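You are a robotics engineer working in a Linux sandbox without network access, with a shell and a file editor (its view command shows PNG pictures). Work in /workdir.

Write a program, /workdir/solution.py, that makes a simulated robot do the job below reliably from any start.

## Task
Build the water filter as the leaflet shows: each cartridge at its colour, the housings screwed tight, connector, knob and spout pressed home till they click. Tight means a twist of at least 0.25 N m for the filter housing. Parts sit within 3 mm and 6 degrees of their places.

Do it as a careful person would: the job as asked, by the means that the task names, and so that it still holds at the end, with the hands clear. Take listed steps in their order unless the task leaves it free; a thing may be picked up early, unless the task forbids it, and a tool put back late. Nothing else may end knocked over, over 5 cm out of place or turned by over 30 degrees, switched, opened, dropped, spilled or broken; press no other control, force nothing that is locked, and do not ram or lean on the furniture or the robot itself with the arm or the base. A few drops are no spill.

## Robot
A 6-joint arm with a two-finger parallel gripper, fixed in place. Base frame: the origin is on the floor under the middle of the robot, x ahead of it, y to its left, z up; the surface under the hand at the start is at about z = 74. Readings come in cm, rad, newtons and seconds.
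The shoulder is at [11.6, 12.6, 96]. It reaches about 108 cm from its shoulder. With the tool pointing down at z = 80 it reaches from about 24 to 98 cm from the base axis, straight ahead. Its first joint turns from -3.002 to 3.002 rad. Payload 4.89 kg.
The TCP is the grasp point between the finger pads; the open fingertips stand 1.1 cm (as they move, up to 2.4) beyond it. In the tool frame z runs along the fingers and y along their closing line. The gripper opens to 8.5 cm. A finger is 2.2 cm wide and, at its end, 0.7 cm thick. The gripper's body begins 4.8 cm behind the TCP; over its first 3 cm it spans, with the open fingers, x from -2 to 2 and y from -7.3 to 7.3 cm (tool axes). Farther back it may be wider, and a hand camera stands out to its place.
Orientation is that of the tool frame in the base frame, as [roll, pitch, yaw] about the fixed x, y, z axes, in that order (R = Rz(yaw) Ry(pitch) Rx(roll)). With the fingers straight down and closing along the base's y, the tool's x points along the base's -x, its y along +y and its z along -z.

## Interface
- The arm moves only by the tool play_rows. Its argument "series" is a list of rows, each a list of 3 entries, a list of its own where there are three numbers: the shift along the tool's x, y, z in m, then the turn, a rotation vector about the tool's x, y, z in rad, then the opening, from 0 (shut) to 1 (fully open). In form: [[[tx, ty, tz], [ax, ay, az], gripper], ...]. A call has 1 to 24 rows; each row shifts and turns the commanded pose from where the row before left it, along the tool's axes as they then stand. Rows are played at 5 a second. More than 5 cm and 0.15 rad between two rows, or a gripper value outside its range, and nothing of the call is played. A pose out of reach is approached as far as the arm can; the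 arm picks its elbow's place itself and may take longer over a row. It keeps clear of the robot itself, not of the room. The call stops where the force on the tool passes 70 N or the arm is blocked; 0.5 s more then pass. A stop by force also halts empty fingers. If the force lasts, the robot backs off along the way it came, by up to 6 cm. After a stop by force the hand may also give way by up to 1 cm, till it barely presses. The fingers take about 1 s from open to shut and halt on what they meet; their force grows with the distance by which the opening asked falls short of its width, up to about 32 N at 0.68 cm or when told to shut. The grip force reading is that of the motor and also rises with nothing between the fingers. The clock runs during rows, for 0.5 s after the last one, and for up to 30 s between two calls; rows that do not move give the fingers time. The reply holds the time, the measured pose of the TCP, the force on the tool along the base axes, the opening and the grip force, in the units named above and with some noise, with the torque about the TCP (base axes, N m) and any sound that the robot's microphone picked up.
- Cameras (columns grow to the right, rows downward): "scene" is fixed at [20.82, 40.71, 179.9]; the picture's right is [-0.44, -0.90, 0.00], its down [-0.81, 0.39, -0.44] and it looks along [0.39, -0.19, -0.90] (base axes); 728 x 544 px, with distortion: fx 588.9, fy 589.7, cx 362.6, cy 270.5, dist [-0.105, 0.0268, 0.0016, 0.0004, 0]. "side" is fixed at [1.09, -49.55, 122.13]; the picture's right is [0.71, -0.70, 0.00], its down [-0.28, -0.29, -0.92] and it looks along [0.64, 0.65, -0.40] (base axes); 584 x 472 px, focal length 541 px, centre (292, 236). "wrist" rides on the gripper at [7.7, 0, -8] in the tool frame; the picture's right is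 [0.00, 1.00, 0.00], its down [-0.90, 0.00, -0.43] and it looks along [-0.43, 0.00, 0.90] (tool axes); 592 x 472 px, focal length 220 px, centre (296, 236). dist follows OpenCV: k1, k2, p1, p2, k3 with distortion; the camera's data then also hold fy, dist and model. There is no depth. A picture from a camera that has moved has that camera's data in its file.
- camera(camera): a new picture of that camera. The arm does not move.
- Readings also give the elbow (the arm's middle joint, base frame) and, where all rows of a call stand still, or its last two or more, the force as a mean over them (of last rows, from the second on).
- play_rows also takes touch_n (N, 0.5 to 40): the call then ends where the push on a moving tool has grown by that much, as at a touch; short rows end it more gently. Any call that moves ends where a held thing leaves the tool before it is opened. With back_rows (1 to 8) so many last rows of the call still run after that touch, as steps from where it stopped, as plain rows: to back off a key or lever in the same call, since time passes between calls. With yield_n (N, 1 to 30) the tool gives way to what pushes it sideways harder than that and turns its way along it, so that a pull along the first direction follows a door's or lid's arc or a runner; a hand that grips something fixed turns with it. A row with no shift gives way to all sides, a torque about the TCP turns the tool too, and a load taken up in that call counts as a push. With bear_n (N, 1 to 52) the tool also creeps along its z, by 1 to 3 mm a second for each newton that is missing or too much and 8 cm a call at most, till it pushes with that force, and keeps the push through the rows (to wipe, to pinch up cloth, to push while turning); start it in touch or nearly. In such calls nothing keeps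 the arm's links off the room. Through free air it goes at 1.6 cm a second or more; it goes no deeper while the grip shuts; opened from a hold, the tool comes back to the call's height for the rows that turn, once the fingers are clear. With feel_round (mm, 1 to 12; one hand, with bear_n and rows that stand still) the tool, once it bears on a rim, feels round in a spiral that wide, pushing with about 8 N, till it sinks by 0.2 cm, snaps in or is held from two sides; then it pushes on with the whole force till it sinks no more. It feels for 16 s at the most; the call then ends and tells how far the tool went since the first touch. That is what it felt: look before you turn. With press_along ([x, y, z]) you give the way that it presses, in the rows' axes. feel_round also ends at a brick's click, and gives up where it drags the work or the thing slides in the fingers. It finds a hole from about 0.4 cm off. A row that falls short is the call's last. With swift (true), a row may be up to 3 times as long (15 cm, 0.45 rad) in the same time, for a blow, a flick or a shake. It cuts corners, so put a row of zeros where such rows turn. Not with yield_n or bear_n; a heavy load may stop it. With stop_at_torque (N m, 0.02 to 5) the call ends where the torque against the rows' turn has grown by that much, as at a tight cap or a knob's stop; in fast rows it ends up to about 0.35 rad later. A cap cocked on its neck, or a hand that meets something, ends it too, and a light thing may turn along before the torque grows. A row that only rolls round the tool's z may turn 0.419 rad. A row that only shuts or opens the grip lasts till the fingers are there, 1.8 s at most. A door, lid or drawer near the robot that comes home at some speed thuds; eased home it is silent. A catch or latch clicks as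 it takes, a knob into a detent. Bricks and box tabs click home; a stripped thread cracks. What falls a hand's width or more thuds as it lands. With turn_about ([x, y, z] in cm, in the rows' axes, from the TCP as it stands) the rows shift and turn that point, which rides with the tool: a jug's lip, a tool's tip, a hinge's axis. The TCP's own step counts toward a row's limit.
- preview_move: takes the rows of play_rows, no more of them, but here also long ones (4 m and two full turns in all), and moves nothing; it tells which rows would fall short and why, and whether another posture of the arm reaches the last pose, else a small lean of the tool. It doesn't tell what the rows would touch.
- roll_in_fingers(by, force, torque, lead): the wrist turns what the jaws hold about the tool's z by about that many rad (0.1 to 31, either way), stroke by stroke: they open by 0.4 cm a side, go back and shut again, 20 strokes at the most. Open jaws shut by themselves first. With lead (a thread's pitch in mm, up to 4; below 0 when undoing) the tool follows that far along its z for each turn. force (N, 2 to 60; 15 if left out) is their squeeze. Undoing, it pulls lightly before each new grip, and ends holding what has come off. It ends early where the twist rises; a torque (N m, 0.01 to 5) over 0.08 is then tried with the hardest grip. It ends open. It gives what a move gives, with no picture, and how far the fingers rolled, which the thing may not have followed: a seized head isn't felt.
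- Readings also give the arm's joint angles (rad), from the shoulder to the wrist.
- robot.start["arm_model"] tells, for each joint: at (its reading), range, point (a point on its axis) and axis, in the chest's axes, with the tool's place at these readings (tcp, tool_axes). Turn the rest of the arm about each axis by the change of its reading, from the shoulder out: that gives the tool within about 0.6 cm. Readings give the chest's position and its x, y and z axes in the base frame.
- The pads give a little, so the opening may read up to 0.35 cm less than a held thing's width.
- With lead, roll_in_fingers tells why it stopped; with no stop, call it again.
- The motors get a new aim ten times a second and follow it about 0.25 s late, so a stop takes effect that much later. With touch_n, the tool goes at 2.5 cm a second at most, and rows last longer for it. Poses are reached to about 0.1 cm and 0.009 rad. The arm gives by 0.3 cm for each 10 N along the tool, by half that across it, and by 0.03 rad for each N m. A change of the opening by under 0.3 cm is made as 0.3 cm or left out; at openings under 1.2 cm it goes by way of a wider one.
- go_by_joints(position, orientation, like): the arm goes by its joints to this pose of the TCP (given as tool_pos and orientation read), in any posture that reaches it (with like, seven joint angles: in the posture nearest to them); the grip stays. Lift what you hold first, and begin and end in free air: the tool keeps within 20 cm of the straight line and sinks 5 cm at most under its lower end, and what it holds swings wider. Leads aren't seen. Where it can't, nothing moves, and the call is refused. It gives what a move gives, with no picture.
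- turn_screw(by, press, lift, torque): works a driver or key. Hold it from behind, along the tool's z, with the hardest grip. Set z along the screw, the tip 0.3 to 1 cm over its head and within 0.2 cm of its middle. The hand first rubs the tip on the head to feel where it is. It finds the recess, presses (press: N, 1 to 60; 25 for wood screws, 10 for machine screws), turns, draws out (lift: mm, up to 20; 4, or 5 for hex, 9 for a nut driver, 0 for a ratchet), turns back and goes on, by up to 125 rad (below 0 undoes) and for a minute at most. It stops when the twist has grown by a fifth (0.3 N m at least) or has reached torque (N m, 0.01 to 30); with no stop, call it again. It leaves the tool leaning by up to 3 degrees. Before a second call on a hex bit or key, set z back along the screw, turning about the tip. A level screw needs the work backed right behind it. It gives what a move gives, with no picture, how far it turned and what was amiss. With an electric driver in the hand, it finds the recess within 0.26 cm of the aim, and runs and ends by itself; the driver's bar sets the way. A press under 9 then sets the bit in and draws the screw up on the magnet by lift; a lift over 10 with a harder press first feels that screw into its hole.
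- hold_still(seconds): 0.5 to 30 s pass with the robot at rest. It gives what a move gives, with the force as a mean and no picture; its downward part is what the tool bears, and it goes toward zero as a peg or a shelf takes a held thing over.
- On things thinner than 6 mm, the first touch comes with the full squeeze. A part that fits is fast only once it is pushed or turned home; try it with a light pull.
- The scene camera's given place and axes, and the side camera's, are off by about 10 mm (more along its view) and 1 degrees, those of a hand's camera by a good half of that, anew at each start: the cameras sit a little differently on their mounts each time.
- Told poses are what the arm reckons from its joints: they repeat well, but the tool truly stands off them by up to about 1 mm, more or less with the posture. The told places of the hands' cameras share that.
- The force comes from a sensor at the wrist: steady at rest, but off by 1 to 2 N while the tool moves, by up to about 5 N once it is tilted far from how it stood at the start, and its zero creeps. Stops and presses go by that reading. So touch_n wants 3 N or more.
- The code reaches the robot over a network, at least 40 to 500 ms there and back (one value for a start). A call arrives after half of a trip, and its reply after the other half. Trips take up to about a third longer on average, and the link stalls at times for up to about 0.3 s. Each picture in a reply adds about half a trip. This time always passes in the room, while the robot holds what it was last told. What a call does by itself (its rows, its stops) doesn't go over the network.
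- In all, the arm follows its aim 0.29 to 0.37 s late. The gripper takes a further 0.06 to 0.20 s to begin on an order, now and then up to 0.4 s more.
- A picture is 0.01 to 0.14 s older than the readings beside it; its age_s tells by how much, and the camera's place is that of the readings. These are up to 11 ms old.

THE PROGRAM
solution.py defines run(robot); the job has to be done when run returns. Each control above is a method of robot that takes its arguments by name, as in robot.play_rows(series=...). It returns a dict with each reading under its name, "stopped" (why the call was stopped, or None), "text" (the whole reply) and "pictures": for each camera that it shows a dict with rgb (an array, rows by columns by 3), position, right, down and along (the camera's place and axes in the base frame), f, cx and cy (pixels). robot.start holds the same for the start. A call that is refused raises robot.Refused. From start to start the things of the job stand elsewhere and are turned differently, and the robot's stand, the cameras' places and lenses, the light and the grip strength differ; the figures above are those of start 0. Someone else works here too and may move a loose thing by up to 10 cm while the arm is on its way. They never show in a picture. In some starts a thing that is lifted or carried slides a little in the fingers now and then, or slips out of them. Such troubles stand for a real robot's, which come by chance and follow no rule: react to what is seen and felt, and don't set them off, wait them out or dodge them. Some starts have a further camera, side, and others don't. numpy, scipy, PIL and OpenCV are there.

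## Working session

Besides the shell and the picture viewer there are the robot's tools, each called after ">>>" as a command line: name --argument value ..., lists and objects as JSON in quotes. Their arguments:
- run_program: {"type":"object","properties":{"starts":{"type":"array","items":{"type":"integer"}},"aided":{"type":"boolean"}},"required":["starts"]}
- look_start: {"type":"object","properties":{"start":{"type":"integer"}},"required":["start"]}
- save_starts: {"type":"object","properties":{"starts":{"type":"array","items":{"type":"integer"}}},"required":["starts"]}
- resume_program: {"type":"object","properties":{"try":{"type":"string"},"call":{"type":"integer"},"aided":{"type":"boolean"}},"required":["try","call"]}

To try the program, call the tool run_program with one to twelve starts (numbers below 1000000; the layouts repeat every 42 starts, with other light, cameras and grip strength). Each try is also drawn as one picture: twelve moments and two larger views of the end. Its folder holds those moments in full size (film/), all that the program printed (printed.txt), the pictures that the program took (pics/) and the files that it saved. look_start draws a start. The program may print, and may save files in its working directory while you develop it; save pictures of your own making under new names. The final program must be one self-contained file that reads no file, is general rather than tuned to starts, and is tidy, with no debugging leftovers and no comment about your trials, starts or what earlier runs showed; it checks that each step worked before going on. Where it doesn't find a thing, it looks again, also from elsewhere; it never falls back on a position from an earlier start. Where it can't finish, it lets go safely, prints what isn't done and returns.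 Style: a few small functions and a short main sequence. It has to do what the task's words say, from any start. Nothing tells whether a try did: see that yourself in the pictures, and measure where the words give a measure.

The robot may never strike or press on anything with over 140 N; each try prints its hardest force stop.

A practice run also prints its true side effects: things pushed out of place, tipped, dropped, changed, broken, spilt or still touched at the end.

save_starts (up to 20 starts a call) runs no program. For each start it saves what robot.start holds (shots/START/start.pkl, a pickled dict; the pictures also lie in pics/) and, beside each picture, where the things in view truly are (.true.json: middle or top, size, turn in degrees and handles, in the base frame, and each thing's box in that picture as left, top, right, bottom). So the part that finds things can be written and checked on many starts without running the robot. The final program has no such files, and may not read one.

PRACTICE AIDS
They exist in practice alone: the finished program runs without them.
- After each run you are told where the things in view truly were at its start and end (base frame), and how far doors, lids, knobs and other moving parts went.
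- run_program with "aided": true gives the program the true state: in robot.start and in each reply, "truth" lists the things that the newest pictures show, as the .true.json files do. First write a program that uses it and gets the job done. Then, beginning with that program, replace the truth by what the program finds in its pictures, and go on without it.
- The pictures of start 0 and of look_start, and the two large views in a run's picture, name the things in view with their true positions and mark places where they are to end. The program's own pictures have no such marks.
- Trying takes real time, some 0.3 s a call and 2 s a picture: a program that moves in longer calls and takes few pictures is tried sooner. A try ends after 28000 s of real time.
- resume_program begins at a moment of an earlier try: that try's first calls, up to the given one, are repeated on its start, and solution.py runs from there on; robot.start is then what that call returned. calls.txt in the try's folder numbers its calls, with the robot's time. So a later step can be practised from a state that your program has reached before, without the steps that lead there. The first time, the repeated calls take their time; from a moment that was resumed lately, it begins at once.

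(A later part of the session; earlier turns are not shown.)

```bash
cd /workdir; cat dev/src/35_shapes.py dev/src/40_find.py
```

```text
# ---------------------------------------------------------------- the shapes

def stroke(start, end, polarity=0, spacing=0.8):
    """A straight edge. The polarity is 1 where it is brighter on its right, -1 where darker and 0 where unknown."""
    start, span = np.array(start, float), np.subtract(end, start)
    count = int(np.linalg.norm(span) / spacing) + 1
    tangents = np.tile(unit(span), (count, 1))
    return start + np.outer((np.arange(count) + 0.5) / count, span), tangents, unit(np.cross(tangents, Z)), np.full(count, polarity)


def rim(centre, radius, count, polarity=0):
    points, outward = circle(centre, radius, count)
    return points, np.cross(Z, outward), outward, np.full(count, polarity)


def border(length, width, height, polarity, corner=0.5):
    """The four edges of a level rectangle."""
    x, y = length / 2, width / 2
    sides = [([corner - x, -y], [x - corner, -y]), ([x, corner - y], [x, y - corner])]
    return [stroke([*(sign * np.array(a)), height], [*(sign * np.array(b)), height], polarity) for a, b in sides for sign in (1, -1)]


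class Wire:
    """A shape whose edges are the same from wherever it is seen."""

    def __init__(self, *edges):
        self.edges = tuple(map(np.concatenate, zip(*edges)))

    def outline(self, eye):
        return self.edges


class Block:
    """A box between two corners."""

    def __init__(self, low, high):
        self.middle, self.half = np.add(high, low) / 2, np.subtract(high, low) / 2

    def distance(self, points):
        beyond = np.abs(points - self.middle) - self.half
        return np.linalg.norm(np.maximum(beyond, 0), axis=-1) + np.minimum(beyond.max(-1), 0)


class Lathe:
    """A round part: cylinders (bottom, top, radius) stacked along z, and the radius of a hole through them."""

    def __init__(self, pieces, hole=0.0, spacing=0.25):
        self.pieces, self.hole = np.array(pieces, float), hole
        self.bottom, self.top, self.radius = self.pieces[:, 0].min(), self.pieces[:, 1].max(), self.pieces[:, 2].max()
        rims = [(z, r) for bottom, top, r in pieces for z in (bottom, top)
                if not any(low <= z <= high and wider > r for low, high, wider in pieces)]
        rims += [(z, hole) for z in (self.bottom, self.top) if hole]
        self.rim_points, self.rim_outward = map(np.vstack, zip(*(circle(z * Z, r, int(2 * np.pi * r / spacing) + 4) for z, r in rims)))
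        self.heights, self.radii = np.array([(z, r) for bottom, top, r in pieces for z in np.arange(bottom + spacing / 2, top, spacing)]).T
        bottom, top, radius = pieces[-1]
        levels = np.linspace(bottom, top, 9)[1::2] if hole < 0.5 * radius else [top - 0.15]
        self.core = np.vstack([circle(z * Z, (radius + hole) / 2, 32 // len(levels))[0] for z in levels])

    def distance(self, points):
        across = np.hypot(points[..., :1], points[..., 1:2]) - self.pieces[:, 2]
        beyond = np.maximum(self.pieces[:, 0] - points[..., 2:], points[..., 2:] - self.pieces[:, 1])
        solid = (np.hypot(np.maximum(across, 0), np.maximum(beyond, 0)) + np.minimum(np.maximum(across, beyond), 0)).min(-1)
        return np.maximum(solid, self.hole - np.hypot(points[..., 0], points[..., 1])) if self.hole else solid

    def hides(self, points, eye, margin=-0.02):
        """Which points the part covers as seen from the eye, all in the part's frame."""
        ray = eye - points
        a = (ray[:, :2] ** 2).sum(1)[:, None] + 1e-9
        b = (ray[:, :2] * points[:, :2]).sum(1)[:, None] / a
        square = b ** 2 - ((points[:, :2] ** 2).sum(1)[:, None] - (self.pieces[:, 2] + margin) ** 2) / a
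        root = np.sqrt(np.maximum(square, 0))
        low, high = ((self.pieces[:, k] + sign * margin - points[:, 2:]) / (ray[:, 2:] + 1e-9) for k, sign in ((0, -1), (1, 1)))
        enter = np.maximum(np.maximum(-b - root, np.minimum(low, high)), 0)
        leave = np.minimum(np.minimum(-b + root, np.maximum(low, high)), 1)
        walled = np.maximum(*(np.linalg.norm(points[:, None, :2] + share[..., None] * ray[:, None, :2], axis=2) for share in (enter, leave)))
        return ((enter < leave) & (walled > self.hole - margin)).any(1)

    def outline(self, eye):
        graze = np.arccos(np.minimum(self.radii / (np.hypot(*eye[:2]) + 1e-9), 1))
        angles = bearing(eye) + np.r_[graze, -graze]
        sides = np.c_[np.cos(angles), np.sin(angles), 0 * angles]
        points = np.vstack([self.rim_points, sides * np.tile(self.radii, 2)[:, None] + np.outer(np.tile(self.heights, 2), Z)])
        tangents = np.vstack([np.cross(Z, self.rim_outward), np.tile(Z, (len(sides), 1))])
        seen = ~self.hides(points, eye) & np.r_[np.ones(len(self.rim_points), bool), np.tile(graze > 0.1, 2)]
        return points[seen], tangents[seen], np.vstack([self.rim_outward, sides])[seen], np.zeros(seen.sum())


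class Ring(Lathe):
    """A ring of round cord."""

    def __init__(self, middle, cord):
        super().__init__([(-cord, cord, middle + cord)], middle - cord)
        self.core, self.outward = circle(0, middle, 80)

    def outline(self, eye):
        tangents = np.cross(Z, self.outward)
        across = unit(np.cross(tangents, eye - self.core))
        outward = np.vstack([across, -across])
        return np.tile(self.core, (2, 1)) + self.top * outward, np.tile(tangents, (2, 1)), outward, np.zeros(len(outward))


class Tube:
    """A tube that bends in the y-z plane, given by points on its middle line, with round fittings as (shape, place)."""

    def __init__(self, line, radius, fittings):
        self.core, self.radius, self.fittings = line, radius, fittings
        bend, ring = np.cross(X, unit(np.gradient(line, axis=0))), circle(0, 1, 24)[1]
        self.normals = (ring[:, :1] * X + ring[:, 1:2] * bend[:, None]).reshape(-1, 3)
        self.skin = np.repeat(line, len(ring), axis=0) + radius * self.normals

    def distance(self, points):
        return np.linalg.norm(points[..., None, :] - self.core[::2], axis=-1).min(-1) - self.radius - 0.05

    def hides(self, points, eye):
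        way, offset = unit(eye - points)[:, None], self.core[2:-2] - points[:, None]
        ahead = np.maximum((offset * way).sum(2, keepdims=True), 0)
        return (np.linalg.norm(offset - ahead * way, axis=2) < self.radius - 0.015).any(1)

    def outline(self, eye):
        rays = unit(eye - self.skin)
        grazed = np.abs((self.normals * rays).sum(1)) < 0.13
        edges = [(self.skin[grazed], unit(np.cross(self.normals, rays)[grazed]), self.normals[grazed], np.zeros(grazed.sum()))]
        for shape, place in self.fittings:
            points, *rest = shape.outline(eye - place)
            edges.append((points + place, *rest))
        edges = list(map(np.concatenate, zip(*edges)))
        hidden = np.any([self.hides(edges[0], eye)] + [shape.hides(edges[0] - place, eye - place) for shape, place in self.fittings], axis=0)
        return tuple(column[~hidden] for column in edges)


# ---------------------------------------------------------------- the kit

# Places on the filter's base, whose x runs from the IN port to the knob and whose y points to its back.
DECK = 2.8
NECKS = [np.array([x, 0.0, 4.4]) for x in (-11.2, -2.7, 5.8)]
PORT = np.array([-16.65, 0.0, 4.0])
SOCKET = np.array([12.0, 1.6, 5.0])
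STEM = np.array([16.0, -1.8, 4.2])
NECK_RIMS = [rim(neck, 2.02, 48, 1) for neck in NECKS]
SMALL_RIMS = [rim(PORT, 0.5, 14, 1), rim(PORT, 0.9, 20), rim(SOCKET, 0.6, 20, 1), rim(STEM, 0.35, 10)]
BASE_BORDER = border(37.05, 9.52, 2.5, -1)

RAIL = 0.7
SPOUT_HOLDER = np.array([8.0, -1.35, BOARD])
LEAFLET_LEAN = 0.47
LEAFLET_SIDE = 9 * turn(-LEAFLET_LEAN * X) @ Z

# The things that stay where they are: their edges, and their solids as (shape, pose).
FURNISHINGS = {
    "base": (Wire(*NECK_RIMS, *SMALL_RIMS, *BASE_BORDER),
             [(Block([-18.5, -4.75, 0], [18.5, 4.75, DECK]), pose())]
             + [(Lathe([(0, 0.8, 0.55)]), pose(neck)) for neck in NECKS]
             + [(Lathe([(DECK - place[2], 0, radius)]), pose(place))
                for place, radius in zip(NECKS + [PORT, SOCKET, STEM], [2.3, 2.3, 2.3, 0.9, 0.9, 0.35])]),
    "seal board": (Wire(*border(21, 24, BOARD, -1)),
                   [(Block([-10.5, -12, 0], [10.5, 12, BOARD]), pose())]
                   + [(Block([-10.2, -0.3, 0], [10.2, 0.3, RAIL - 0.12]), pose([0, y, BOARD])) for y in (-9.3, -6.7)]),
    "spout board": (Wire(*border(23, 24, BOARD, -1)),
                    [(Block([-11.5, -12, 0], [11.5, 12, BOARD]), pose()),
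                     (Lathe([(0, 1.0, 0.9)]), pose([-8, -8, BOARD])), (Lathe([(0, 1.7, 1.0)]), pose(SPOUT_HOLDER))]),
    "leaflet": (Wire(stroke([-21, 0, 0.15], [21, 0, 0.15], -1), stroke(21 * X, 21 * X + LEAFLET_SIDE, -1),
                     stroke(LEAFLET_SIDE - 21 * X, -21 * X, -1)),
                [(Block([-21.3, -0.3, 0], [21.3, 20, 30.2]), pose(rotation=turn(-LEAFLET_LEAN * X)))]),
    "basket": (Wire(*border(22.4, 31.3, 7.2, 0, 3)), [(Block([-11.7, -16.2, 0], [11.7, 16.2, 9.0]), pose())]),
    "wall": (Wire(stroke([0, -25, 0], [0, 25, 0])), [(Block([-20, -80, 0], [0, 80, 100]), pose())]),
}

SPOUT_LINE = np.array([[0, 0, z] for z in np.arange(3.6, 12.5, 0.3)]
                      + [[0, 2.8 * np.cos(a) - 2.8, 12.6 + 2.8 * np.sin(a)] for a in np.linspace(0, np.pi, 45)])
SPOUT = Tube(SPOUT_LINE, 0.565, [(Lathe([(1.75, 4.05, 0.76)]), 0 * Y), (Lathe([(11.35, 12.58, 0.66)], spacing=0.15), -5.6 * Y)])
SPOUT_BOX = Block([-0.8, -6.3, 0], [0.8, 1.0, 16.1])
HOUSING = Lathe([(-4.9, -3.3, 2.82), (-3.3, 4.75, 2.65)], spacing=0.35)
CARTRIDGE = Lathe([(-4.25, 4.25, 1.85)], hole=0.58, spacing=0.3)
CAP = Lathe([(-0.6, 0.45, 2.19)])
SEAL = Lathe([(-0.2, 0.2, 2.75)], hole=2.35)
KNOB = Lathe([(-0.9, 0.8, 1.32)], spacing=0.2)
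CONNECTOR = Lathe([(-1.95, -0.83, 0.5), (0.35, 1.92, 0.49), (-0.83, 0.35, 0.92)], spacing=0.15)
COLLAR = Lathe([(-0.6, 0.0, 1.68), (0.0, 0.6, 1.41)], hole=0.94, spacing=0.2)

# Each kind of part: how many there are, its shape, the width that the jaws take, the stretch of its axis where they
# take it, and its tint beside the table's with the spread of that tint: (log red/green, log blue/green, log brightness).
Kind = namedtuple("Kind", "count shape width stretch tint spread")
KINDS = {
    "housing": Kind(3, HOUSING, 5.3, (1.2, 4.6), (-0.30, 0.29, 0.3), (0.08, 0.07, 0.45)),
    "sediment cartridge": Kind(1, CARTRIDGE, 3.7, (0.8, 4.2), (-0.15, 0.12, 0.45), (0.04, 0.04, 0.4)),
    "carbon cartridge": Kind(1, CARTRIDGE, 3.7, (0.8, 4.2), (-0.19, 0.29, -0.8), (0.06, 0.06, 0.35)),
    "mineral cartridge": Kind(1, CARTRIDGE, 3.7, (0.8, 4.2), (-0.72, -0.15, -0.2), (0.17, 0.1, 0.5)),
    "cap": Kind(3, CAP, 4.38, (-0.55, 0.45), (-0.69, 0.77, -0.2), (0.17, 0.17, 0.5)),
    "seal": Kind(3, SEAL, 0.6, (-0.2, 0.2), (0.52, 0.06, -0.35), (0.2, 0.1, 0.5)),
    "knob": Kind(1, KNOB, 2.64, (-0.85, 0.7), (-0.22, 0.30, -0.47), (0.06, 0.06, 0.4)),
    "connector": Kind(1, CONNECTOR, 1.84, (-0.8, 0.32), (-0.62, 0.72, 0.0), (0.17, 0.17, 0.5)),
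    "collar": Kind(1, COLLAR, 3.3, (-0.6, 0.05), (-0.17, 0.23, 0.1), (0.07, 0.07, 0.6)),
    "spout": Kind(1, SPOUT, 1.16, (11.2, 14.0), (-0.17, 0.23, 0.1), (0.12, 0.12, 0.8)),
}
BOARD_TINT = np.array([-0.08, 0.04, 0.5])

# The leaflet's steps in their order: the part, where its origin ends on the base, how far above that it enters,
# and the push that sends it home.
Step = namedtuple("Step", "name home lead push")
STEPS = ([Step("seal", neck - 1.4 * Z, 1.6, 0) for neck in NECKS]
         + [Step(f"{filling} cartridge", neck + 2.65 * Z, 2.4, 0) for filling, neck in zip(("sediment", "carbon", "mineral"), NECKS)]
         + [Step("cap", neck + 6.6 * Z, 0.9, 0) for neck in NECKS]
         + [Step("housing", neck + 4.6 * Z, 7.5, 0) for neck in NECKS]
         + [Step("knob", STEM - 0.3 * Z, 1.2, 25), Step("connector", PORT + 0.83 * Z, 1.12, 25),
            Step("collar", SOCKET - 1.6 * Z, 2.2, 0), Step("spout", SOCKET - 2.25 * Z, 2.25, 22)])


# ---------------------------------------------------------------- finding things

class Plan:
    """A level grid of places on the table, between two corners given in a frame."""

    def __init__(self, frame, low, high, cell):
        self.frame, self.low, self.cell = frame, np.array(low, float), cell
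        x, y = np.meshgrid(np.arange(low[0], high[0], cell), np.arange(low[1], high[1], cell))
        self.points, self.shape = apply(frame, np.dstack([x, y, 0 * x])), x.shape

    def peaks(self, merit, apart, count):
        """The places and grid indices of the highest local maxima."""
        top = (merit == ndimage.maximum_filter(merit, 2 * int(apart / self.cell) + 1)) & (merit > 0)
        cells = np.argwhere(top)[np.argsort(-merit[top])[:count]]
        return [(self.points[tuple(cell)], tuple(cell)) for cell in cells]


def edge_evidence(views, plan, height):
    """How clearly the pictures get brighter at each place on a level plane, in each of 16 directions."""
    points = plan.points + height * Z
    ways = np.array([heading(angle)[:2] for angle in np.arange(16) * np.pi / 8], np.float32)
    total, count = np.zeros((*plan.shape, 16), np.float32), np.full(plan.shape, 0.5, np.float32)
    for view in views:
        nearness = np.minimum(1, (35 / np.linalg.norm(points - view.eye, axis=2)) ** 2) * view.shows(points) if view.tool is not None \
            else view.shows(points)
        if nearness.any():
            grey = sample(cv2.GaussianBlur(view.image.mean(2), (0, 0), 1.0), view.project(points))
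            slope = np.dstack(np.gradient(grey)[::-1])
            size = np.linalg.norm(slope, axis=2, keepdims=True)
            total += np.maximum(slope / (size + 1e-6) @ ways.T, 0) ** 6 * size / (size + 0.015) * nearness[..., None].astype(np.float32)
            count += nearness
    return np.moveaxis(total / count[..., None], 2, 0)


def search(wire, views, plan, yaws, count):
    """The poses on the table at which a shape's edges are best borne out."""
    points, _, outward, polarity = (part[::len(wire.edges[0]) // 90 + 1] for part in wire.edges)
    margin = int(np.linalg.norm(points[:, :2], axis=1).max() / plan.cell) + 1
    wide = Plan(plan.frame, plan.low - margin * plan.cell, plan.low + (np.array(plan.shape[::-1]) + margin) * plan.cell, plan.cell)
    levels = np.round(points[:, 2] / 0.6) * 0.6
    evidence = {level: edge_evidence(views, wide, level) for level in set(levels)}
    merit = np.zeros((len(yaws), *plan.shape), np.float32)
    for layer, yaw in zip(merit, yaws):
        cells = np.round(points @ turn(yaw * Z).T / plan.cell).astype(int) + margin
        for (column, row, _), way, sign, level in zip(cells, outward, polarity, levels):
            facing = int(np.round((bearing(way) + yaw) * 8 / np.pi))
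            for side in ([0, 8], [0], [8])[sign]:
                layer += evidence[level][(facing + side) % 16, row:row + plan.shape[0], column:column + plan.shape[1]]
    return [pose(place, plan.frame[:3, :3] @ turn(yaws[merit[:, row, column].argmax()] * Z))
            for place, (row, column) in plan.peaks(merit.max(0), 2.0, count)]


def find_wire(wire, views, plan, yaws, height_slack=0.1):
    """The best pose of a shape that stands on the table, and the share of its edges that were found."""
    slack = [1, 1, height_slack, 0.003, 0.003, 0.05]
    fits = [fit(wire, frame, views, slack)[:2] for frame in search(wire, views, plan, yaws, 3)]
    return max(fits, key=lambda result: result[1], default=(None, 0.0))
```

```bash
cd /workdir; cat dev/src/45_world.py dev/src/50_plan.py
```

```text
class Part:
    """A part with its pose, and how well the pictures bore that out."""

    def __init__(self, name, frame, score=0.0):
        self.name, self.shape, self.pose, self.score = name, KINDS[name].shape, frame, score
        self.fitted = False

    @property
    def place(self):
        return self.pose[:3, 3]

    @property
    def axis(self):
        return self.pose[:3, 2]


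class World:
    """Where the furnishings and the parts are believed to be."""

    def __init__(self):
        self.frames, self.parts = {}, []

    def missing(self, name):
        return KINDS[name].count - sum(part.name == name for part in self.parts)

    def solids(self, but=None):
        fixed = [(shape, frame @ place) for name, frame in self.frames.items() for shape, place in FURNISHINGS[name][1]]
        return fixed + [(SPOUT_BOX if part.shape is SPOUT else part.shape, part.pose) for part in self.parts if part is not but]

    def room(self, points, but=None, most=1.5):
        """The distance from each point to the nearest thing other than the table."""
        low, high = points.reshape(-1, 3).min(0), points.reshape(-1, 3).max(0)
        room = np.full(points.shape[:-1], float(most))
        for shape, frame in self.solids(but):
            back = inverse(frame)
            if shape.distance(apply(back, (low + high) / 2)) < np.linalg.norm(high - low) / 2 + most:
                room = np.minimum(room, shape.distance(apply(back, points)))
        return room

    def clearance(self, points, but=None, most=1.5):
        return np.minimum(self.room(points, but, most), points[..., 2] - self.frames["base"][2, 3])

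    def covers(self, place, but=None, within=9):
        """The round things around a place."""
        return [(shape, frame) for shape, frame in self.solids(but)
                if isinstance(shape, Lathe) and np.linalg.norm(frame[:2, 3] - place[:2]) < within]

    def ground(self, points):
        """The height over the table of what a part would lie on at these places."""
        height = np.zeros(points.shape[:-1])
        for name in [name for name in ("seal board", "spout board", "base") if name in self.frames]:
            block = FURNISHINGS[name][1][0][0]
            inside = (np.abs(apply(inverse(self.frames[name]), points)[..., :2]) < block.half[:2]).all(-1)
            height[inside] = 2 * block.half[2]
            if name == "seal board":
                height[inside & (np.abs(apply(inverse(self.frames[name]), points)[..., 1] + 8) < 3.2)] += RAIL
        return height


def tints(view, pixels):
    logs = np.log(sample(view.image, pixels) ** 2 + 0.02)
    return np.stack([logs[..., 0] - logs[..., 1], logs[..., 2] - logs[..., 1], logs.mean(-1)], -1)


def table_tint(world, view):
    """The tint that the bare table has in a picture."""
    points = Plan(pose([*view.eye[:2], TABLE]), (-36, -36), (36, 36), 1.5).points.reshape(-1, 3)
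    height = world.ground(points)
    points = points + np.outer(height, Z)
    bare = view.shows(points) & (world.room(points + 2 * Z) > 0.9) & (np.hypot(*(points - view.eye)[:, :2].T) < 1.2 * (view.eye[2] - TABLE))
    found = tints(view, view.project(points[bare])) - np.outer(height[bare], BOARD_TINT)
    warmth = found[:, 0] - found[:, 1]
    return np.median(found[warmth >= np.percentile(warmth, 30)], axis=0) if len(found) > 10 else np.array([0.25, -0.25, -1.0])


def likeness(name, tint):
    """How likely a tint beside the table's belongs to a kind of part rather than to wood."""
    kind, warmth, cast = KINDS[name], tint[..., 0] - tint[..., 1], tint[..., 0] + tint[..., 1]
    own = np.exp(-0.5 * (((tint - kind.tint) / kind.spread) ** 2).sum(-1))
    wood = np.exp(-0.5 * ((np.maximum(np.abs(warmth + 0.06) - 0.06, 0) / 0.05) ** 2 + (cast / 0.1) ** 2))
    return own / (own + wood + 0.05)


def postures(shape):
    """The ways in which a part may rest at the origin, in groups: on an end, on its side, leaning on an edge."""
    slim = shape.top - shape.bottom > 2 * shape.radius
    groups = [[pose(-shape.bottom * Z)], [along(shape.radius * Z, heading(angle)) for angle in np.arange(16) * np.pi / 16]]
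    lift = 0.42 * shape.radius - 0.9 * shape.bottom
    return groups if slim else groups + [[pose(lift * Z, turn(0.43 * heading(angle))) for angle in np.arange(8) * np.pi / 4]]


LEVELS = np.array([0.3, 0.9, 1.4, 2.0, 2.8, 4.0, 6.0, 8.0])


def colour_evidence(world, views, plan, names):
    """For each kind, how much the places at each level over the ground look like it from all sides."""
    ground = plan.points + world.ground(plan.points)[..., None] * Z
    evidence = np.zeros((len(names), len(LEVELS), *plan.shape), np.float32)
    for index, level in enumerate(LEVELS):
        points, total, count = ground + level * Z, evidence[:, index], np.full(plan.shape, 0.1)
        for view in views:
            distance = np.linalg.norm(points - view.eye, axis=2)
            seen = view.shows(points) & (distance < 2 * (view.eye[2] - TABLE))
            weight = (25 / np.maximum(distance[seen], 20)) ** 2
            tint = tints(view, view.project(points[seen])) - view.table
            count[seen] += weight
            total[:, seen] += [weight * likeness(name, tint) for name in names]
        total /= count
    return dict(zip(names, evidence))


def template_merit(shape, rest, evidence, cell):
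    """For each place: the evidence inside the upper half of a part that rests there, less that around it."""
    steps = np.arange(-16, 17) * cell
    levels = np.flatnonzero(LEVELS > 0.7 * rest[2, 3])
    z, y, x = np.meshgrid(LEVELS[levels], steps, steps, indexing="ij")
    distance = shape.distance(apply(inverse(rest), np.stack([x, y, z], -1)))
    inside = distance < 0
    used = np.flatnonzero(inside.any((1, 2)))
    gap = np.array([ndimage.distance_transform_edt(~inside[k]) * cell for k in used])
    around = (gap > 0.5) & (gap < 1.3)
    kernels = inside[used] / inside.sum() - 0.8 * around / around.sum()
    return sum(cv2.filter2D(evidence[level], -1, kernel, borderType=cv2.BORDER_REPLICATE) for level, kernel in zip(levels[used], kernels))


def guesses(world, name, evidence, plan):
    """Poses at which the colours speak for a part."""
    kind, found = KINDS[name], []
    ground = plan.points + world.ground(plan.points)[..., None] * Z
    vacant = world.room(ground + 1.5 * Z) > 0
    for rests in postures(kind.shape):
        merit = np.array([template_merit(kind.shape, rest, evidence, plan.cell) for rest in rests])
        for _, (row, column) in plan.peaks(merit.max(0) * vacant - 0.08, 1.5, world.missing(name) + 2):
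            for rest in [rests[k] for k in np.argsort(-merit[:, row, column])[:2]]:
                frame = pose(ground[row, column], plan.frame[:3, :3]) @ rest
                found += [frame, frame @ pose(rotation=turn(np.pi * X))][:2 if len(kind.shape.pieces) > 1 else 1]
    return found


def near_views(views, place, count=5):
    seen = [view for view in views if view.shows(place[None])[0]]
    return sorted(seen, key=lambda view: np.linalg.norm(view.eye - place))[:count]


def colour_match(name, frame, views):
    points = apply(frame, KINDS[name].shape.core)
    seen = [likeness(name, tints(view, view.project(points[view.shows(points)])) - view.table) for view in views]
    return np.concatenate(seen).mean() if sum(map(len, seen)) else 0.0


def examine(name, guess, views, covers=(), slack=(0.7, 0.7, 0.4, 0.2, 0.2, 0.2), reaches=(6, 5, 4, 3, 2, 1.5)):
    """Fits a part near a guess, and scores it by edges and colours."""
    views = near_views(views, guess[:3, 3])
    if not views:
        return Part(name, guess)
    frame, match, _ = fit(KINDS[name].shape, guess, views, slack, reaches, covers=covers)
    return Part(name, frame, match * np.sqrt(colour_match(name, frame, views)))


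def polish(world, part, views):
    """The best of several fits that begin around a part's pose. A part that stands on level ground is set straight."""
    dice, covers = np.random.default_rng(0), world.covers(part.place, part)
    part = examine(part.name, part.pose, views, covers)
    for trial in range(10):
        flip = turn(np.pi * X * (trial % 3 == 0 and len(part.shape.pieces) > 1))
        guess = pose(part.place + dice.normal(0, 0.3, 3), turn(dice.normal(0, 0.15, 3)) @ part.pose[:3, :3] @ flip)
        part = max(part, examine(part.name, guess, views, covers), key=lambda option: option.score)
    if isinstance(part.shape, Lathe) and abs(part.axis[2]) > 0.8:
        heights = world.ground(circle(part.place, part.shape.radius - 0.2, 16)[0])
        ground, up = world.frames["base"][2, 3] + heights.max(), np.sign(part.axis[2]) * Z
        if abs(part.place[2] + part.shape.bottom - ground) < 0.4 and np.mean(heights == heights.max()) > 0.5:
            level = along([*part.place[:2], ground - part.shape.bottom], up)
            straight = examine(part.name, level, views, covers, (0.3, 0.3, 0.05, 0.002, 0.002, 0.002), (3, 2, 1.5))
            part = straight if straight.score > 0.88 * part.score else part
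    return part


def find_parts(world, views, plan, names, least=0.35):
    """Adds to the world the missing parts of some kinds that the pictures show on a plan, and returns them."""
    evidence, found = colour_evidence(world, views, plan, names), []
    for name in sorted(names, key=list(KINDS).index):
        ranked = sorted((examine(name, guess, views) for guess in guesses(world, name, evidence[name], plan)), key=lambda p: -p.score)
        distinct = [part for k, part in enumerate(ranked) if all(np.linalg.norm(part.place - other.place) > 1.5 for other in ranked[:k])]
        polished = [polish(world, part, views) for part in distinct[:world.missing(name) + 1] if part.score > 0.2]
        for part in sorted(polished, key=lambda option: -option.score):
            if part.score > least and world.missing(name) and np.mean(world.room(apply(part.pose, part.shape.core)) < 0) < 0.15:
                world.parts.append(part)
                found.append(part)
    return found


def find_spout(world, views):
    """Looks for the spout in its holder, turned any way."""
    starts = [world.frames["spout board"] @ pose(SPOUT_HOLDER, turn(yaw * Z) @ turn(0.077 * X)) for yaw in np.arange(0, 2 * np.pi, 0.2)]
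    return max((examine("spout", start, views) for start in starts), key=lambda part: part.score)


# ---------------------------------------------------------------- planning grips and ways

HOVER = 6.0
TURNS = np.arange(24) * np.pi / 12
Grasp = namedtuple("Grasp", "cost part tool grip gap goal seats")


@lru_cache
def finger_points(opening):
    """Points on the fingers and the palm, in the tool frame."""
    points = [[x, y, -4.8] for x in (-2, 0, 2) for y in (0, 1, 2)] + [3.9 * heading(a) - 8.3 * Z for a in np.linspace(0, np.pi, 7)]
    for y0, z0, y1, z1, radius, width in gripper_links(opening):
        way = unit(np.array([0, y1 - y0, z1 - z0])) * radius
        middles = np.linspace([0, y0, z0] - way, [0, y1, z1], 6 if width < 1.2 else 4)
        points += [middle + side * np.cross(X, way) + x * X for middle in middles for side in (1, -1)
                   for x in np.linspace(-width, width, 5 if width < 1.2 else 3)]
    return np.vstack([points, np.array(points) * [1, -1, 1]])


def grips(name, slant):
    """Poses of a part in the tool frame, with its axis slanted against the fingers, and how insecure each is."""
    kind, rotation = KINDS[name], hand_down(0, slant).T
    stretch, found = np.linspace(*kind.stretch, 40), []
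    if name == "seal":
        found = [(pose((tip_depth(kind.width) - 0.03) * Z, turn(tip * X) @ rotation) @ pose(side * Y), 6 * abs(tip))
                 for tip, side in product((0.3, 0, -0.3), (-2.62, 2.62))]
    for across, depth in product((0, -0.4, 0.4, -0.75, 0.75), () if found else (0.05, 0.15, 0.3, 0.45, 0.65, 0.9, 1.25, 1.65)):
        grip = pose([across, 0, tip_depth(kind.width) - depth] - stretch.mean() * rotation[:, 2], rotation)
        on_pad = apply(grip, np.outer(stretch, Z))
        share = np.mean((np.abs(on_pad[:, 0]) < 1.05) & (on_pad[:, 2] < tip_depth(kind.width)))
        if share > 0.5:
            found.append((grip, 5 * (1 - share) + 1.5 * across ** 2 + 0.2 * depth))
    return np.array([grip for grip, _ in found]), np.array([cost for _, cost in found])


def body_clearance(world, tool, but=None):
    balls = arm_balls(tool)
    return (world.clearance(balls[:, :3], but, 10) - balls[:, 3]).min()


def stance_costs(world, part, frame, holds, gap, turns=TURNS):
    """For each turn about the part's axis and each grip: how awkward the hand stands when the part is at the frame."""
    width, backs = KINDS[part.name].width, np.linalg.inv(holds)
    fingers = np.vstack([finger_points(width), finger_points(width + gap)])
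    fingers = np.einsum("kij,nj->kni", backs[:, :3, :3], fingers) + backs[:, None, :3, 3]
    opened = fingers[:, fingers.shape[1] // 2:] @ turn(turns[0] * Z).T
    fits = part.shape.distance(opened).min(1) > 0.1
    costs = np.full((len(turns), len(holds)), np.inf)
    for row, angle in zip(costs, turns):
        turned = frame @ pose(rotation=turn(angle * Z))
        tool = turned @ backs[len(backs) // 2]
        lean, above = angle_between(tool[:3, 2], -Z), shifted(tool, HOVER * Z)
        if lean > 1.0 or not reachable(tool, 2) or not reachable(shifted(above, 0.8 * heading(bearing(tool[:3, 3]))), 2):
            continue
        body = min(body_clearance(world, tool, part), body_clearance(world, above, part))
        if body > 0.8:
            points = apply(turned, fingers)
            usable = fits & (world.clearance(points, part).min(1) > 0.11)
            if usable.any():
                spare = np.min([world.room(points[usable] + rise * Z, part).min(1) for rise in (0.8, 3.5)], axis=0)
                row[usable] = (np.where(spare > 0.11, 8 * np.maximum(0.9 - spare, 0) ** 2, np.inf) + 0.5 * max(3 - body, 0)
                               + 3 * lean ** 2 + 0.12 * roll_of(tool) ** 2)
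    return costs


def bench(world, but):
    """A roomy place on the table in front of the base."""
    spots = apply(world.frames["base"], [[x, y, 0] for x in range(-20, 25, 4) for y in (-13, -17, -21)])
    room = world.room(spots + 2 * Z, but, 14)
    return spots[np.argmax(room - 0.25 * np.maximum(46 - np.hypot(*spots[:, :2].T), 0) - 0.02 * np.linalg.norm(spots - but.place, axis=1))]


def seat_of(world, step):
    """Where the hand lets go of a step's part. A seal falls the last bit, as one finger stays over the neck."""
    return world.frames["base"] @ pose(step.home + (step.lead + 0.2) * Z * (step.name == "seal"))


def ways_on(world, part, step):
    """Yields (cost, slant, goal): the ways of taking a part to its seat, then of standing it on the bench, then of
    laying it there so that it can be stood up."""
    slants = np.radians([sign * degrees for degrees in (0, 10, 20, 28, 35, 42, 50, 57, 70, 90, 110, 125) for sign in (1, -1)][1:])
    widest = {"housing": 0, "seal": 0, "connector": 0.9, "spout": 0.9}.get(part.name, 0.2 if part.shape is CARTRIDGE else 0.65)
    yield from ((2 * abs(slant), slant, seat_of(world, step)) for slant in slants if abs(slant) <= widest)
    spot = bench(world, part)
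    if part.shape not in (CONNECTOR, SPOUT):
        yield from ((10, slant, pose(spot - part.shape.bottom * Z)) for slant in slants if abs(slant) < 1)
    if part.shape not in (SEAL, SPOUT):
        lying = [along(spot + part.shape.radius * Z, heading(angle)) for angle in TURNS[::3]]
        costs = [stance_costs(world, part, frame, grips(part.name, 0.75)[0], 1.5).min() for frame in lying]
        yield from ((15 + costs[k], slant, lying[k]) for k in np.argsort(costs)[:3] for slant in slants if abs(slant) > 0.7)


def plan_grasp(world, part, step):
    """The best way to take hold of a part, with the pose that it is to be brought to."""
    flip = pose(rotation=turn(np.pi * X))
    frames = [part.pose, part.pose @ flip] if part.shape in (CARTRIDGE, SEAL) else [part.pose]
    turns = np.array([0, np.pi]) + np.pi / 2 if part.shape is SPOUT else TURNS
    best, picks = Grasp(np.inf, part, None, None, None, None, False), {}
    for cost, slant, goal in ways_on(world, part, step):
        if cost >= best.cost:
            break
        holds, insecurity = grips(part.name, slant)
        for (gap, narrowness), (index, frame) in product(((1.5, 0), (0.8, 2)), enumerate(frames)):
            if len(holds) and cost + narrowness + insecurity.min() < best.cost:
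                if (slant, gap, index) not in picks:
                    picks[slant, gap, index] = stance_costs(world, part, frame, holds, gap, turns)
                pick = picks[slant, gap, index] + cost + narrowness + insecurity
                if pick.min() < best.cost:
                    put = stance_costs(world, part, goal, holds, 0.8, turns)
                    total = pick + (put if part.shape is SPOUT else put.min(0))
                    row, column = np.unravel_index(total.argmin(), total.shape)
                    if total.min() < best.cost:
                        tool = frame @ pose(rotation=turn(turns[row] * Z)) @ inverse(holds[column])
                        spin = turns[row if part.shape is SPOUT else put[:, column].argmin()] - turns[row]
                        best = Grasp(total.min(), part, tool, inverse(tool) @ frame, gap, goal @ pose(rotation=turn(spin * Z)), cost < 10)
    return best


def way_is_clear(world, corners, points, but, margin=2.0):
    poses = corners[:1] + [step for a, b in zip(corners, corners[1:]) for step in line(a, b, 3.0, 0.25)]
    return (world.clearance(np.array([apply(tool, points) for tool in poses]), but, margin + 1).min() > margin
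            and all(reachable(tool) and body_clearance(world, tool, but) > margin for tool in poses[1:]))


def plan_way(world, start, goal, points, but):
    """The corners of a way that lifts some points of the tool frame over everything, and keeps the arm clear."""
    front = apply(world.frames["base"], [0, -8, 0])
    for height in (12.5, 15, 18, 21, 25, 30, 36):
        ends = [drawn_in(shifted(tool, max(TABLE + height - apply(tool, points)[:, 2].min(), 0) * Z), 0.3) for tool in (start, goal)]
        middle = rolled([*front[:2], max(end[2, 3] for end in ends)], -Z, (roll_of(start) + roll_of(goal)) / 2)
        for corners in (ends, [ends[0], middle, ends[1]]):
            if way_is_clear(world, corners, points, but):
                return corners + [goal]
    raise Setback("there is no clear way")


def plan_look(world, mount, place, eye, points, but=None):
    """A tool pose that puts the camera near the eye, with the place in the upper part of its picture."""
    outward = bearing(place - SHOULDER)
    options = product((0, 0.6, -0.6, 1.2, -1.2), (0, -0.25, 0.25, 0.5, 0.75), (0, 3, 7, 12), (0, 4, 8, 13, 19))
    for swerve, lean, rise, pull in sorted(options, key=lambda o: 6 * abs(o[0]) + 4 * abs(o[1]) + o[2] + 0.8 * o[3]):
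        rotation = hand_down(outward + swerve, lean)
        tool = pose(eye + rise * Z - pull * heading(outward) - rotation @ mount[:3, 3], rotation)
        right, down, depth = apply(inverse(tool @ mount), place)
        if abs(right) < 0.75 * depth and -0.7 * depth < down < 0 and reachable(tool) and way_is_clear(world, [tool, tool], points, but, 3):
            return tool
    raise Setback("there is nowhere to look from")
```

```bash
cd /workdir; cat dev/src/60_look.py dev/src/70_work.py
```

```text
# ---------------------------------------------------------------- looking

class Job:
    """The arm, what it holds, its camera's mount, and the world as last seen."""

    def __init__(self, robot):
        self.robot, self.arm, self.world = robot, Arm(robot), World()
        self.mount = inverse(self.arm.pose) @ camera_pose(robot.start["pictures"]["wrist"])
        self.held, self.grip, self.surveyed = None, None, False

    def snap(self):
        view = View(self.robot.camera(camera="wrist")["pictures"]["wrist"], self.arm.pose, self.mount, self.arm.opening)
        if self.held:
            self.held.pose = self.arm.pose @ self.grip
        if self.surveyed:
            view.table = table_tint(self.world, view)
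        return view

    def hand_points(self):
        points = finger_points(max(self.arm.opening, self.arm.asked))[::2]
        return np.vstack([points, apply(self.grip, self.held.shape.outline(100 * X)[0][::4])]) if self.held else points

    def travel(self, goal):
        self.arm.move(*plan_way(self.world, self.arm.aim, goal, self.hand_points(), self.held))

    def look(self, place, eye):
        self.travel(plan_look(self.world, self.mount, place, eye, self.hand_points(), self.held))
        return self.snap()

    def look_round(self, place, height, offsets):
        """Pictures of a place from above it, offset by (away from the robot, to its left)."""
        axes = turn(bearing(place - SHOULDER) * Z)
        return [self.look(place, [*place[:2], TABLE + height] + axes @ [*offset, 0]) for offset in offsets]

    def peer(self, place, rotation, distance):
        """A picture with a place in its middle, from a height at which nothing can be in the way."""
        self.arm.move(drawn_in(pose(place - rotation @ apply(self.mount, distance * Z), rotation)))
        return self.snap()


BASE_SLACK = (1, 1, 0.15, 0.003, 0.003, 0.05)


def base_guesses(job):
    """Places where the base may be: first from the start's pictures, then all along the table."""
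    pictures, table = job.robot.start["pictures"], Plan(pose(TABLE * Z), (25, -60), (95, 70), 0.6)
    views = [View(pictures["wrist"], job.arm.pose, job.mount, job.arm.opening), View(pictures["scene"])]
    found = [find_wire(FURNISHINGS["base"][0], [view], table, np.arange(-2.9, 0, 0.05), 1.5) for view in views]
    return [frame[:3, 3] for frame, match in sorted(found, key=lambda f: -f[1]) if match] + [[60, y, TABLE] for y in (0, 30, -30)]


def calibrate(job, base, first):
    """Looks at the base from several sides, and so learns both its pose and how the camera sits on the hand."""
    wire, middle, yaw = FURNISHINGS["base"][0], apply(base, [-2, 0, 4]), bearing(base[:3, 1])
    views = [first] + [job.peer(middle, hand_down(yaw + swerve, lean), 26) for swerve, lean in ((-1.57, -0.3), (0, 0.25), (1.57, -0.3))]
    near = Plan(pose([*base[:2, 3], TABLE], base[:3, :3]), (-4.4, -4.4), (4.5, 4.5), 0.4)
    seen = [find_wire(wire, [view], near, np.arange(-0.1, 0.11, 0.025), 1.5) for view in views]
    if min(match for _, match in seen) < 0.3:
        return views, 0.0
    rows = np.vstack([np.c_[np.eye(3), -view.pose[:3, :3]] for view in views] + [10 * np.eye(6)[2]])
    found = np.linalg.lstsq(rows, np.r_[np.concatenate([frame[:3, 3] for frame, _ in seen]), 10 * TABLE], rcond=None)[0]
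    mount = job.mount @ pose(found[3:])
    for view in views:
        view.place(view.tool @ mount)
    base, match, mount = fit(wire, pose(found[:3], base[:3, :3]), views, BASE_SLACK, (8, 6, 5, 4, 3, 2, 1.5), mount)
    if match > 0.5:
        job.world.frames["base"], job.mount = base, mount
    return views, match


def find_base(job):
    job.arm.move(drawn_in(shifted(job.arm.aim, max(TABLE + 32 - job.arm.aim[2, 3], 0) * Z)))
    for place in base_guesses(job):
        view = job.peer(np.array([*place[:2], TABLE + 4]), hand_down(bearing(place) / 2, -0.3), 38)
        around = Plan(pose([*place[:2], TABLE]), (-25, -30), (25, 30), 0.5)
        base, match = find_wire(FURNISHINGS["base"][0], [view], around, np.arange(-2.9, 0, 0.04), 1.5)
        if match > 0.45:
            views, match = calibrate(job, pose([*base[:2, 3], TABLE], turn(bearing(base[:3, 0]) * Z)), view)
            if match > 0.5:
                return views
    raise Setback("the filter's base was not found")


def survey(job):
    """Pictures of the whole work place from a safe height."""
    base, views = job.world.frames["base"], []
    places = [(-21, -6, -0.3), (-42, -6, -0.3)] + [(x, 12, 0) for x in (-42, -21, 0, 20, 38)] + [(x, -6, -0.3) for x in (38, 20, 0)]
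    for x, y, lean in places:
        goal = drawn_in(pose(apply(base, [x, y, 24]), hand_down(bearing(base[:3, 1]), lean)))
        job.travel(goal) if job.surveyed else job.arm.move(goal)
        views.append(job.snap())
    return views


def find_furnishings(world, views):
    """Finds the boards, and the things beside them that the arm has to keep clear of."""
    regions = {"seal board": ((-50, -22), (-20, 28)), "spout board": ((20, -22), (50, 28)), "leaflet": ((-25, 5), (25, 32)),
               "basket": ((45, -22), (75, 28)), "wall": ((-85, 0), (-46, 1))}
    for name, (low, high) in regions.items():
        frame, match = find_wire(FURNISHINGS[name][0], views, Plan(world.frames["base"], low, high, 0.4), np.arange(-0.4, 0.41, 0.025))
        if match > 0.25:
            world.frames[name] = frame
    for view in views:
        view.table = table_tint(world, view)


def find_missing(world, views, plan, least):
    find_parts(world, views, plan, [name for name in KINDS if world.missing(name) and name != "spout"], least)
    if world.missing("spout") and "spout board" in world.frames:
        spout = find_spout(world, views)
        if spout.score > 0.3:
            world.parts.append(spout)


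def whole_table(world):
    return Plan(world.frames["base"], (-66, -38), (56, 42), 0.4)


def take_stock(job):
    views = find_base(job) + survey(job)
    world, rims = job.world, Wire(*NECK_RIMS, *SMALL_RIMS)
    world.frames["base"], _, job.mount = fit(rims, world.frames["base"], views, BASE_SLACK, (5, 4, 4, 3, 3, 2, 1.5, 1.5), job.mount)
    find_furnishings(world, views)
    find_missing(world, views, whole_table(world), 0.35)
    job.surveyed = True


def search_near(job, place):
    """Looks for the missing parts around a place."""
    views = job.look_round(place, 30, [(-8, 9), (2, 9), (2, -9), (-8, -9)])
    forget_the_gone(job.world, views)
    find_missing(job.world, views, Plan(pose([*place[:2], job.world.frames["base"][2, 3]]), (-20, -20), (20, 20), 0.4), 0.45)


def search_everywhere(job):
    views = survey(job)
    find_furnishings(job.world, views)
    job.world.parts = [part for part in job.world.parts if part.fitted]
    find_missing(job.world, views, whole_table(job.world), 0.35)


def forget_the_gone(world, views, but=None):
    """Drops the loose parts that should be plain in all of the pictures but are not there. Returns them."""
    gone = []
    for part in [part for part in world.parts if not part.fitted and part is not but and part.shape is not SPOUT]:
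        middle = part.place[None]
        plain = [view for view in views if view.shows(apply(part.pose, part.shape.core)).all() and np.linalg.norm(view.eye - middle) < 38
                 and world.room(np.linspace(view.eye, part.place, 40)[:-2], part).min() > 0.3]
        if len(plain) > 1 and examine(part.name, part.pose, plain, world.covers(part.place, part)).score < 0.25:
            world.parts.remove(part)
            gone.append(part)
    return gone


def inspect(job, part):
    """Looks closely at a part and its neighbours. Returns the pictures, or None where something had been moved."""
    world = job.world
    views = job.look_round(part.place, 21 + 0.6 * (part.place[2] - TABLE) + 8 * (part.shape is SPOUT), [(-3, 7), (-3, -7)])
    seen = examine(part.name, part.pose, views) if part.shape is SPOUT else polish(world, part, views)
    gone = forget_the_gone(world, views, part)
    if seen.score > (0.3 if part.shape is SPOUT else 0.45):
        part.pose = seen.pose
    else:
        world.parts.remove(part)
        gone.append(part)
    for lost in gone:
        if world.missing(lost.name):
            search_near(job, lost.place)
    return None if gone else views


def follow_base(job, views, slack=(0.1, 0.1, 0.05, 0.001, 0.001, 0.005), reaches=(4, 3, 2, 1.5), start=None):
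    """Brings the base's pose and that of the parts on it up to date. Returns whether the pictures show it there."""
    world, before = job.world, job.world.frames["base"]
    covers = [(part.shape, part.pose) for part in world.parts if part.shape is not SPOUT and np.linalg.norm(part.place - before[:3, 3]) < 25]
    base, match, _ = fit(FURNISHINGS["base"][0], before if start is None else start, views, slack, reaches, covers=covers)
    if match > 0.4:
        world.frames["base"] = base
        for part in world.parts:
            part.pose = base @ inverse(before) @ part.pose if part.fitted else part.pose
    return match > 0.4


def refind_base(job):
    before = job.world.frames["base"]
    views = job.look_round(before[:3, 3], 36, [(-6, 10), (-6, -10)])
    base, _ = find_wire(FURNISHINGS["base"][0], views, Plan(before, (-15, -15), (15, 15), 0.4), np.arange(-0.8, 0.81, 0.025))
    if base is None or not follow_base(job, views, BASE_SLACK, start=base):
        raise Setback("the filter's base was not seen")


def follow_grip(job, view):
    """Sees how the part sits in the fingers, where it may have slid or turned."""
    part, tool = job.held, view.tool
    free = 1.0 if part.shape is SEAL else 0.15
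    axes = np.kron(np.eye(2), tool[:3, :3])
    spread = np.diag(np.square([0.12, 0.12 * free, 0.1, 0.04 * free, 0.04, 0.04 * free]))
    best = examine(part.name, part.pose, [view], slack=axes @ spread @ axes.T, reaches=(7, 5, 4, 3, 2, 1.5))
    if best.score < 0.6:
        pinch = pose(apply(tool, (tip_depth(job.arm.opening) - 1) * Z), tool[:3, :3])
        for sag, twist in product((0, 0.5, 1.0), (0, -0.12, 0.12, -0.25, 0.25)):
            guess = shifted(pinch @ pose(rotation=turn(twist * Y)) @ inverse(pinch) @ part.pose, -sag * Z)
            option = examine(part.name, guess, [view], slack=9 * axes @ spread @ axes.T, reaches=(9, 7, 5, 4, 3, 2, 1.5))
            best = option if option.score > best.score + 0.08 else best
    if best.score > 0.25:
        part.pose, job.grip = best.pose, inverse(tool) @ best.pose


# ---------------------------------------------------------------- handling

def choose_grasp(job, step):
    """Finds a loose part of the step's kind and a way to take it. Returns the grasp and close pictures of the part."""
    world, awkward = job.world, []
    for _ in range(8):
        loose = [part for part in world.parts if part.name == step.name and not part.fitted and part not in awkward]
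        if not loose:
            if awkward and not world.missing(step.name):
                raise Setback(f"the {step.name} lies where it can't be gripped")
            search_everywhere(job)
            continue
        part = min(loose, key=lambda part: 100 * (abs(part.axis[2]) < 0.7) + np.linalg.norm(part.place - SHOULDER))
        views = inspect(job, part)
        if views:
            grasp = plan_grasp(world, part, step)
            if grasp.tool is not None:
                return grasp, views
            awkward.append(part)
    raise Setback(f"the {step.name} was not found")


def pick(job, grasp, views):
    arm, part, width = job.arm, grasp.part, KINDS[grasp.part.name].width
    arm.asked = min(width + grasp.gap, FULL_OPENING)
    job.travel(drawn_in(shifted(grasp.tool, HOVER * Z)))
    view, covers = job.snap(), job.world.covers(part.place, part)
    slack = (0.1, 0.1, 0.04, 0.01, 0.01, 0.01)
    seen = examine(part.name, part.pose, views + [view], covers, slack, (4, 3, 2, 1.5))
    if colour_match(part.name, seen.pose, [view]) < 0.15 or examine(part.name, seen.pose, [view], covers, slack, (3, 2)).score < 0.2:
        raise Setback(f"the {part.name} is no longer there")
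    change = seen.pose @ inverse(part.pose)
    goal, frame = change @ grasp.tool, change @ grasp.tool @ grasp.grip
    arm.settle(shifted(goal, min(HOVER - 1, part.shape.radius * 2 + 1) * Z))
    if arm.feel(shifted(goal, -0.22 * Z * (part.shape is SEAL)), 4) and np.linalg.norm(arm.pose[:3, 3] - goal[:3, 3]) > 0.3:
        raise Setback(f"the fingers met something on their way to the {part.name}")
    arm.grip(max(width - 1.2, 0))
    if abs(arm.opening - width) > 0.4:
        raise Setback(f"the fingers did not get the {part.name}")
    job.held, job.grip = part, inverse(arm.pose) @ frame
    job.grip[1, 3] = grasp.grip[1, 3]
    arm.move(shifted(arm.aim, 2.5 * Z))


def tool_for(job, frame, above=0.0):
    """The tool pose that puts the held part at a frame, or some way above it."""
    return shifted(frame @ inverse(job.grip), above * Z)


def check_hold(job):
    if job.arm.opening < KINDS[job.held.name].width - 0.4:
        raise Setback(f"the {job.held.name} slipped out of the fingers")


def let_go(job, rise=HOVER):
    arm, part = job.arm, job.held
    part.pose = arm.pose @ job.grip
    arm.grip(KINDS[part.name].width + 0.9)
    job.held = None
    arm.move(shifted(arm.aim, 0.5 * Z), drawn_in(shifted(arm.aim, rise * Z)))


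def set_down(job, goal):
    """Sets the held part on the table."""
    job.travel(tool_for(job, goal, 3))
    check_hold(job)
    follow_grip(job, job.snap())
    job.arm.move(tool_for(job, goal, 0.8))
    job.arm.feel(tool_for(job, goal, -0.6), 3, 0.2)
    let_go(job)


def fetch(job, step):
    """Ends with a part in the hand, held so that it can go to its seat. Returns the pose that it is to have there."""
    for _ in range(4):
        grasp, views = choose_grasp(job, step)
        pick(job, grasp, views)
        if grasp.seats:
            return inverse(job.world.frames["base"]) @ grasp.goal
        set_down(job, grasp.goal)
    raise Setback(f"the {step.name} could not be turned upright")


def line_up(job, step, seat):
    """Brings the held part just over its seat, by what the camera sees of both. Returns the seat's pose."""
    frames = job.world.frames
    for above in (step.lead + 5, step.lead + 1.2):
        goal = tool_for(job, frames["base"] @ seat, above)
        job.travel(goal) if above > step.lead + 2 else job.arm.move(goal)
        check_hold(job)
        view = job.snap()
        follow_grip(job, view)
        if not follow_base(job, [view]):
            refind_base(job)
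            raise Setback("the base has moved")
    goal = frames["base"] @ seat
    tool = tool_for(job, goal)
    if body_clearance(job.world, tool, job.held) < 0.2 or not reachable(tool):
        raise Setback(f"the {step.name} has turned in the fingers")
    job.arm.settle(tool_for(job, goal, step.lead + 0.4))
    return goal


def short_of(job, goal):
    """How far the held part stands above a pose."""
    return (job.arm.pose @ job.grip)[2, 3] - goal[2, 3]


def feel_in(job, force, width):
    job.arm.play([job.arm.aim] * 4, bear_n=force, feel_round=width, press_along=(-job.arm.aim[2, :3]).tolist())


def insert(job, step, goal):
    """Lowers the held part into its seat, and presses it till it clicks where it is that kind."""
    arm, clicks = job.arm, job.arm.clicks
    arm.feel(tool_for(job, goal, step.lead - 0.8), 4, 0.2)
    if step.push or short_of(job, goal) > step.lead - 0.55:
        if not arm.reply["stopped"]:
            arm.feel(tool_for(job, goal), 4, 0.3)
        feel_in(job, step.push or 6, 3)
    if not step.push and short_of(job, goal) > 0.25:
        arm.feel(shifted(arm.aim, -(short_of(job, goal) + 0.2) * Z), 4, 0.4)
    if short_of(job, goal) > 0.35 or step.push and arm.clicks == clicks:
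        raise Setback(f"the {step.name} did not go home")


def drop_seal(job, goal):
    """Hooks the seal's far side over the neck, and lowers it till the inner finger nearly touches the rim."""
    outward = unit((goal[:3, 3] - tool_for(job, goal)[:3, 3]) * [1, 1, 0])
    dipped = pose(goal[:3, 3] - 0.4 * Z, turn(0.12 * np.cross(Z, outward)) @ goal[:3, :3])
    job.arm.settle(tool_for(job, shifted(dipped, 0.08 * outward), 0.7))
    job.arm.feel(tool_for(job, shifted(dipped, 0.08 * outward), 0.15), 3, 0.2)
    job.arm.feel(tool_for(job, dipped, -0.2), 3, 0.1)


def screw(job, part):
    """Screws a housing down stroke by stroke, till the twist says that it is tight."""
    arm, width = job.arm, KINDS["housing"].width
    height, rested = part.place[2] + 4.0, part.place[2]
    for _ in range(9):
        arm.asked = width + 1.0
        arm.move(rolled([*part.place[:2], height], -Z, roll_of(arm.aim)))
        arm.roll(-2.8 - roll_of(arm.aim), 0.41)
        arm.grip(0)
        stop = arm.roll(5.6, 0.35, bear_n=6, stop_at_torque=0.2)
        height = arm.pose[2, 3]
        if stop:
            tighten(job)
            break
        arm.grip(width + 1.0)
    arm.grip(width + 1.0)
    part.pose = shifted(part.pose, -0.9 * Z)


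def tighten(job):
    job.arm.roll(1.0, 0.06, bear_n=12, stop_at_torque=0.2)


def confirm(job, step, part):
    """Checks with the camera that a part sits at its place, and then counts it as fitted."""
    world, views = job.world, [job.snap()]
    home = pose(apply(world.frames["base"], step.home - 0.9 * Z * (step.name == "housing")), swing(part.axis, Z) @ part.pose[:3, :3])
    for _ in range(2):
        seen = examine(part.name, home, views, world.covers(home[:3, 3], part), (0.15, 0.15, 0.3, 0.06, 0.06, 0.06))
        if seen.score > 0.3 and np.linalg.norm(seen.place - home[:3, 3]) < 0.35 and angle_between(seen.axis, Z) < 0.1:
            part.pose, part.fitted = home, True
            return
        part.pose = home
        views = job.look_round(home[:3, 3], 20 + step.home[2], [(-7, 8), (-7, -8)]) if len(views) == 1 else views
    part.pose = seen.pose
    raise Setback(f"the {step.name} does not sit right")


def fit_part(job, step):
    seat = fetch(job, step)
    part = job.held
    if step.name == "seal":
        drop_seal(job, line_up(job, step._replace(lead=0.3), seat))
    else:
        insert(job, step, line_up(job, step, seat))
    if step.name == "housing":
        let_go(job, 0.5)
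        part.pose = pose(apply(job.world.frames["base"], step.home))
        screw(job, part)
        job.arm.move(shifted(job.arm.aim, HOVER * Z))
    else:
        let_go(job)
    confirm(job, step, part)


def recover(job):
    """Frees the hand after a setback: what it still holds goes on the bench, and what it lost is looked for."""
    arm, part, place = job.arm, job.held, job.arm.pose[:3, 3].copy()
    if part and arm.opening < KINDS[part.name].width - 0.4:
        job.held = None
        job.world.parts.remove(part)
    if not job.held:
        arm.grip(arm.opening + 1.0)
    arm.move(drawn_in(shifted(arm.aim, 3 * Z)))
    if job.held:
        rotation = swing((arm.pose @ job.grip)[:3, 2], Z) @ (arm.pose @ job.grip)[:3, :3]
        set_down(job, pose(bench(job.world, part) - part.shape.bottom * Z, rotation))
    elif part:
        search_near(job, np.array([*place[:2], TABLE]))


def persist(job, step):
    for attempt in range(6):
        try:
            if attempt:
                recover(job)
            return fit_part(job, step)
        except Setback as setback:
            reason = setback
    raise reason


def run(robot):
    job, left = Job(robot), list(STEPS)
    try:
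        take_stock(job)
        while left:
            persist(job, left[0])
            left.pop(0)
        job.travel(pose(apply(job.world.frames["base"], [0, -12, 30]), hand_down(0)))
    except (Setback, robot.Refused) as reason:
        print(f"Stopped because {reason}. Not done: {', '.join(step.name for step in left)}.")
```

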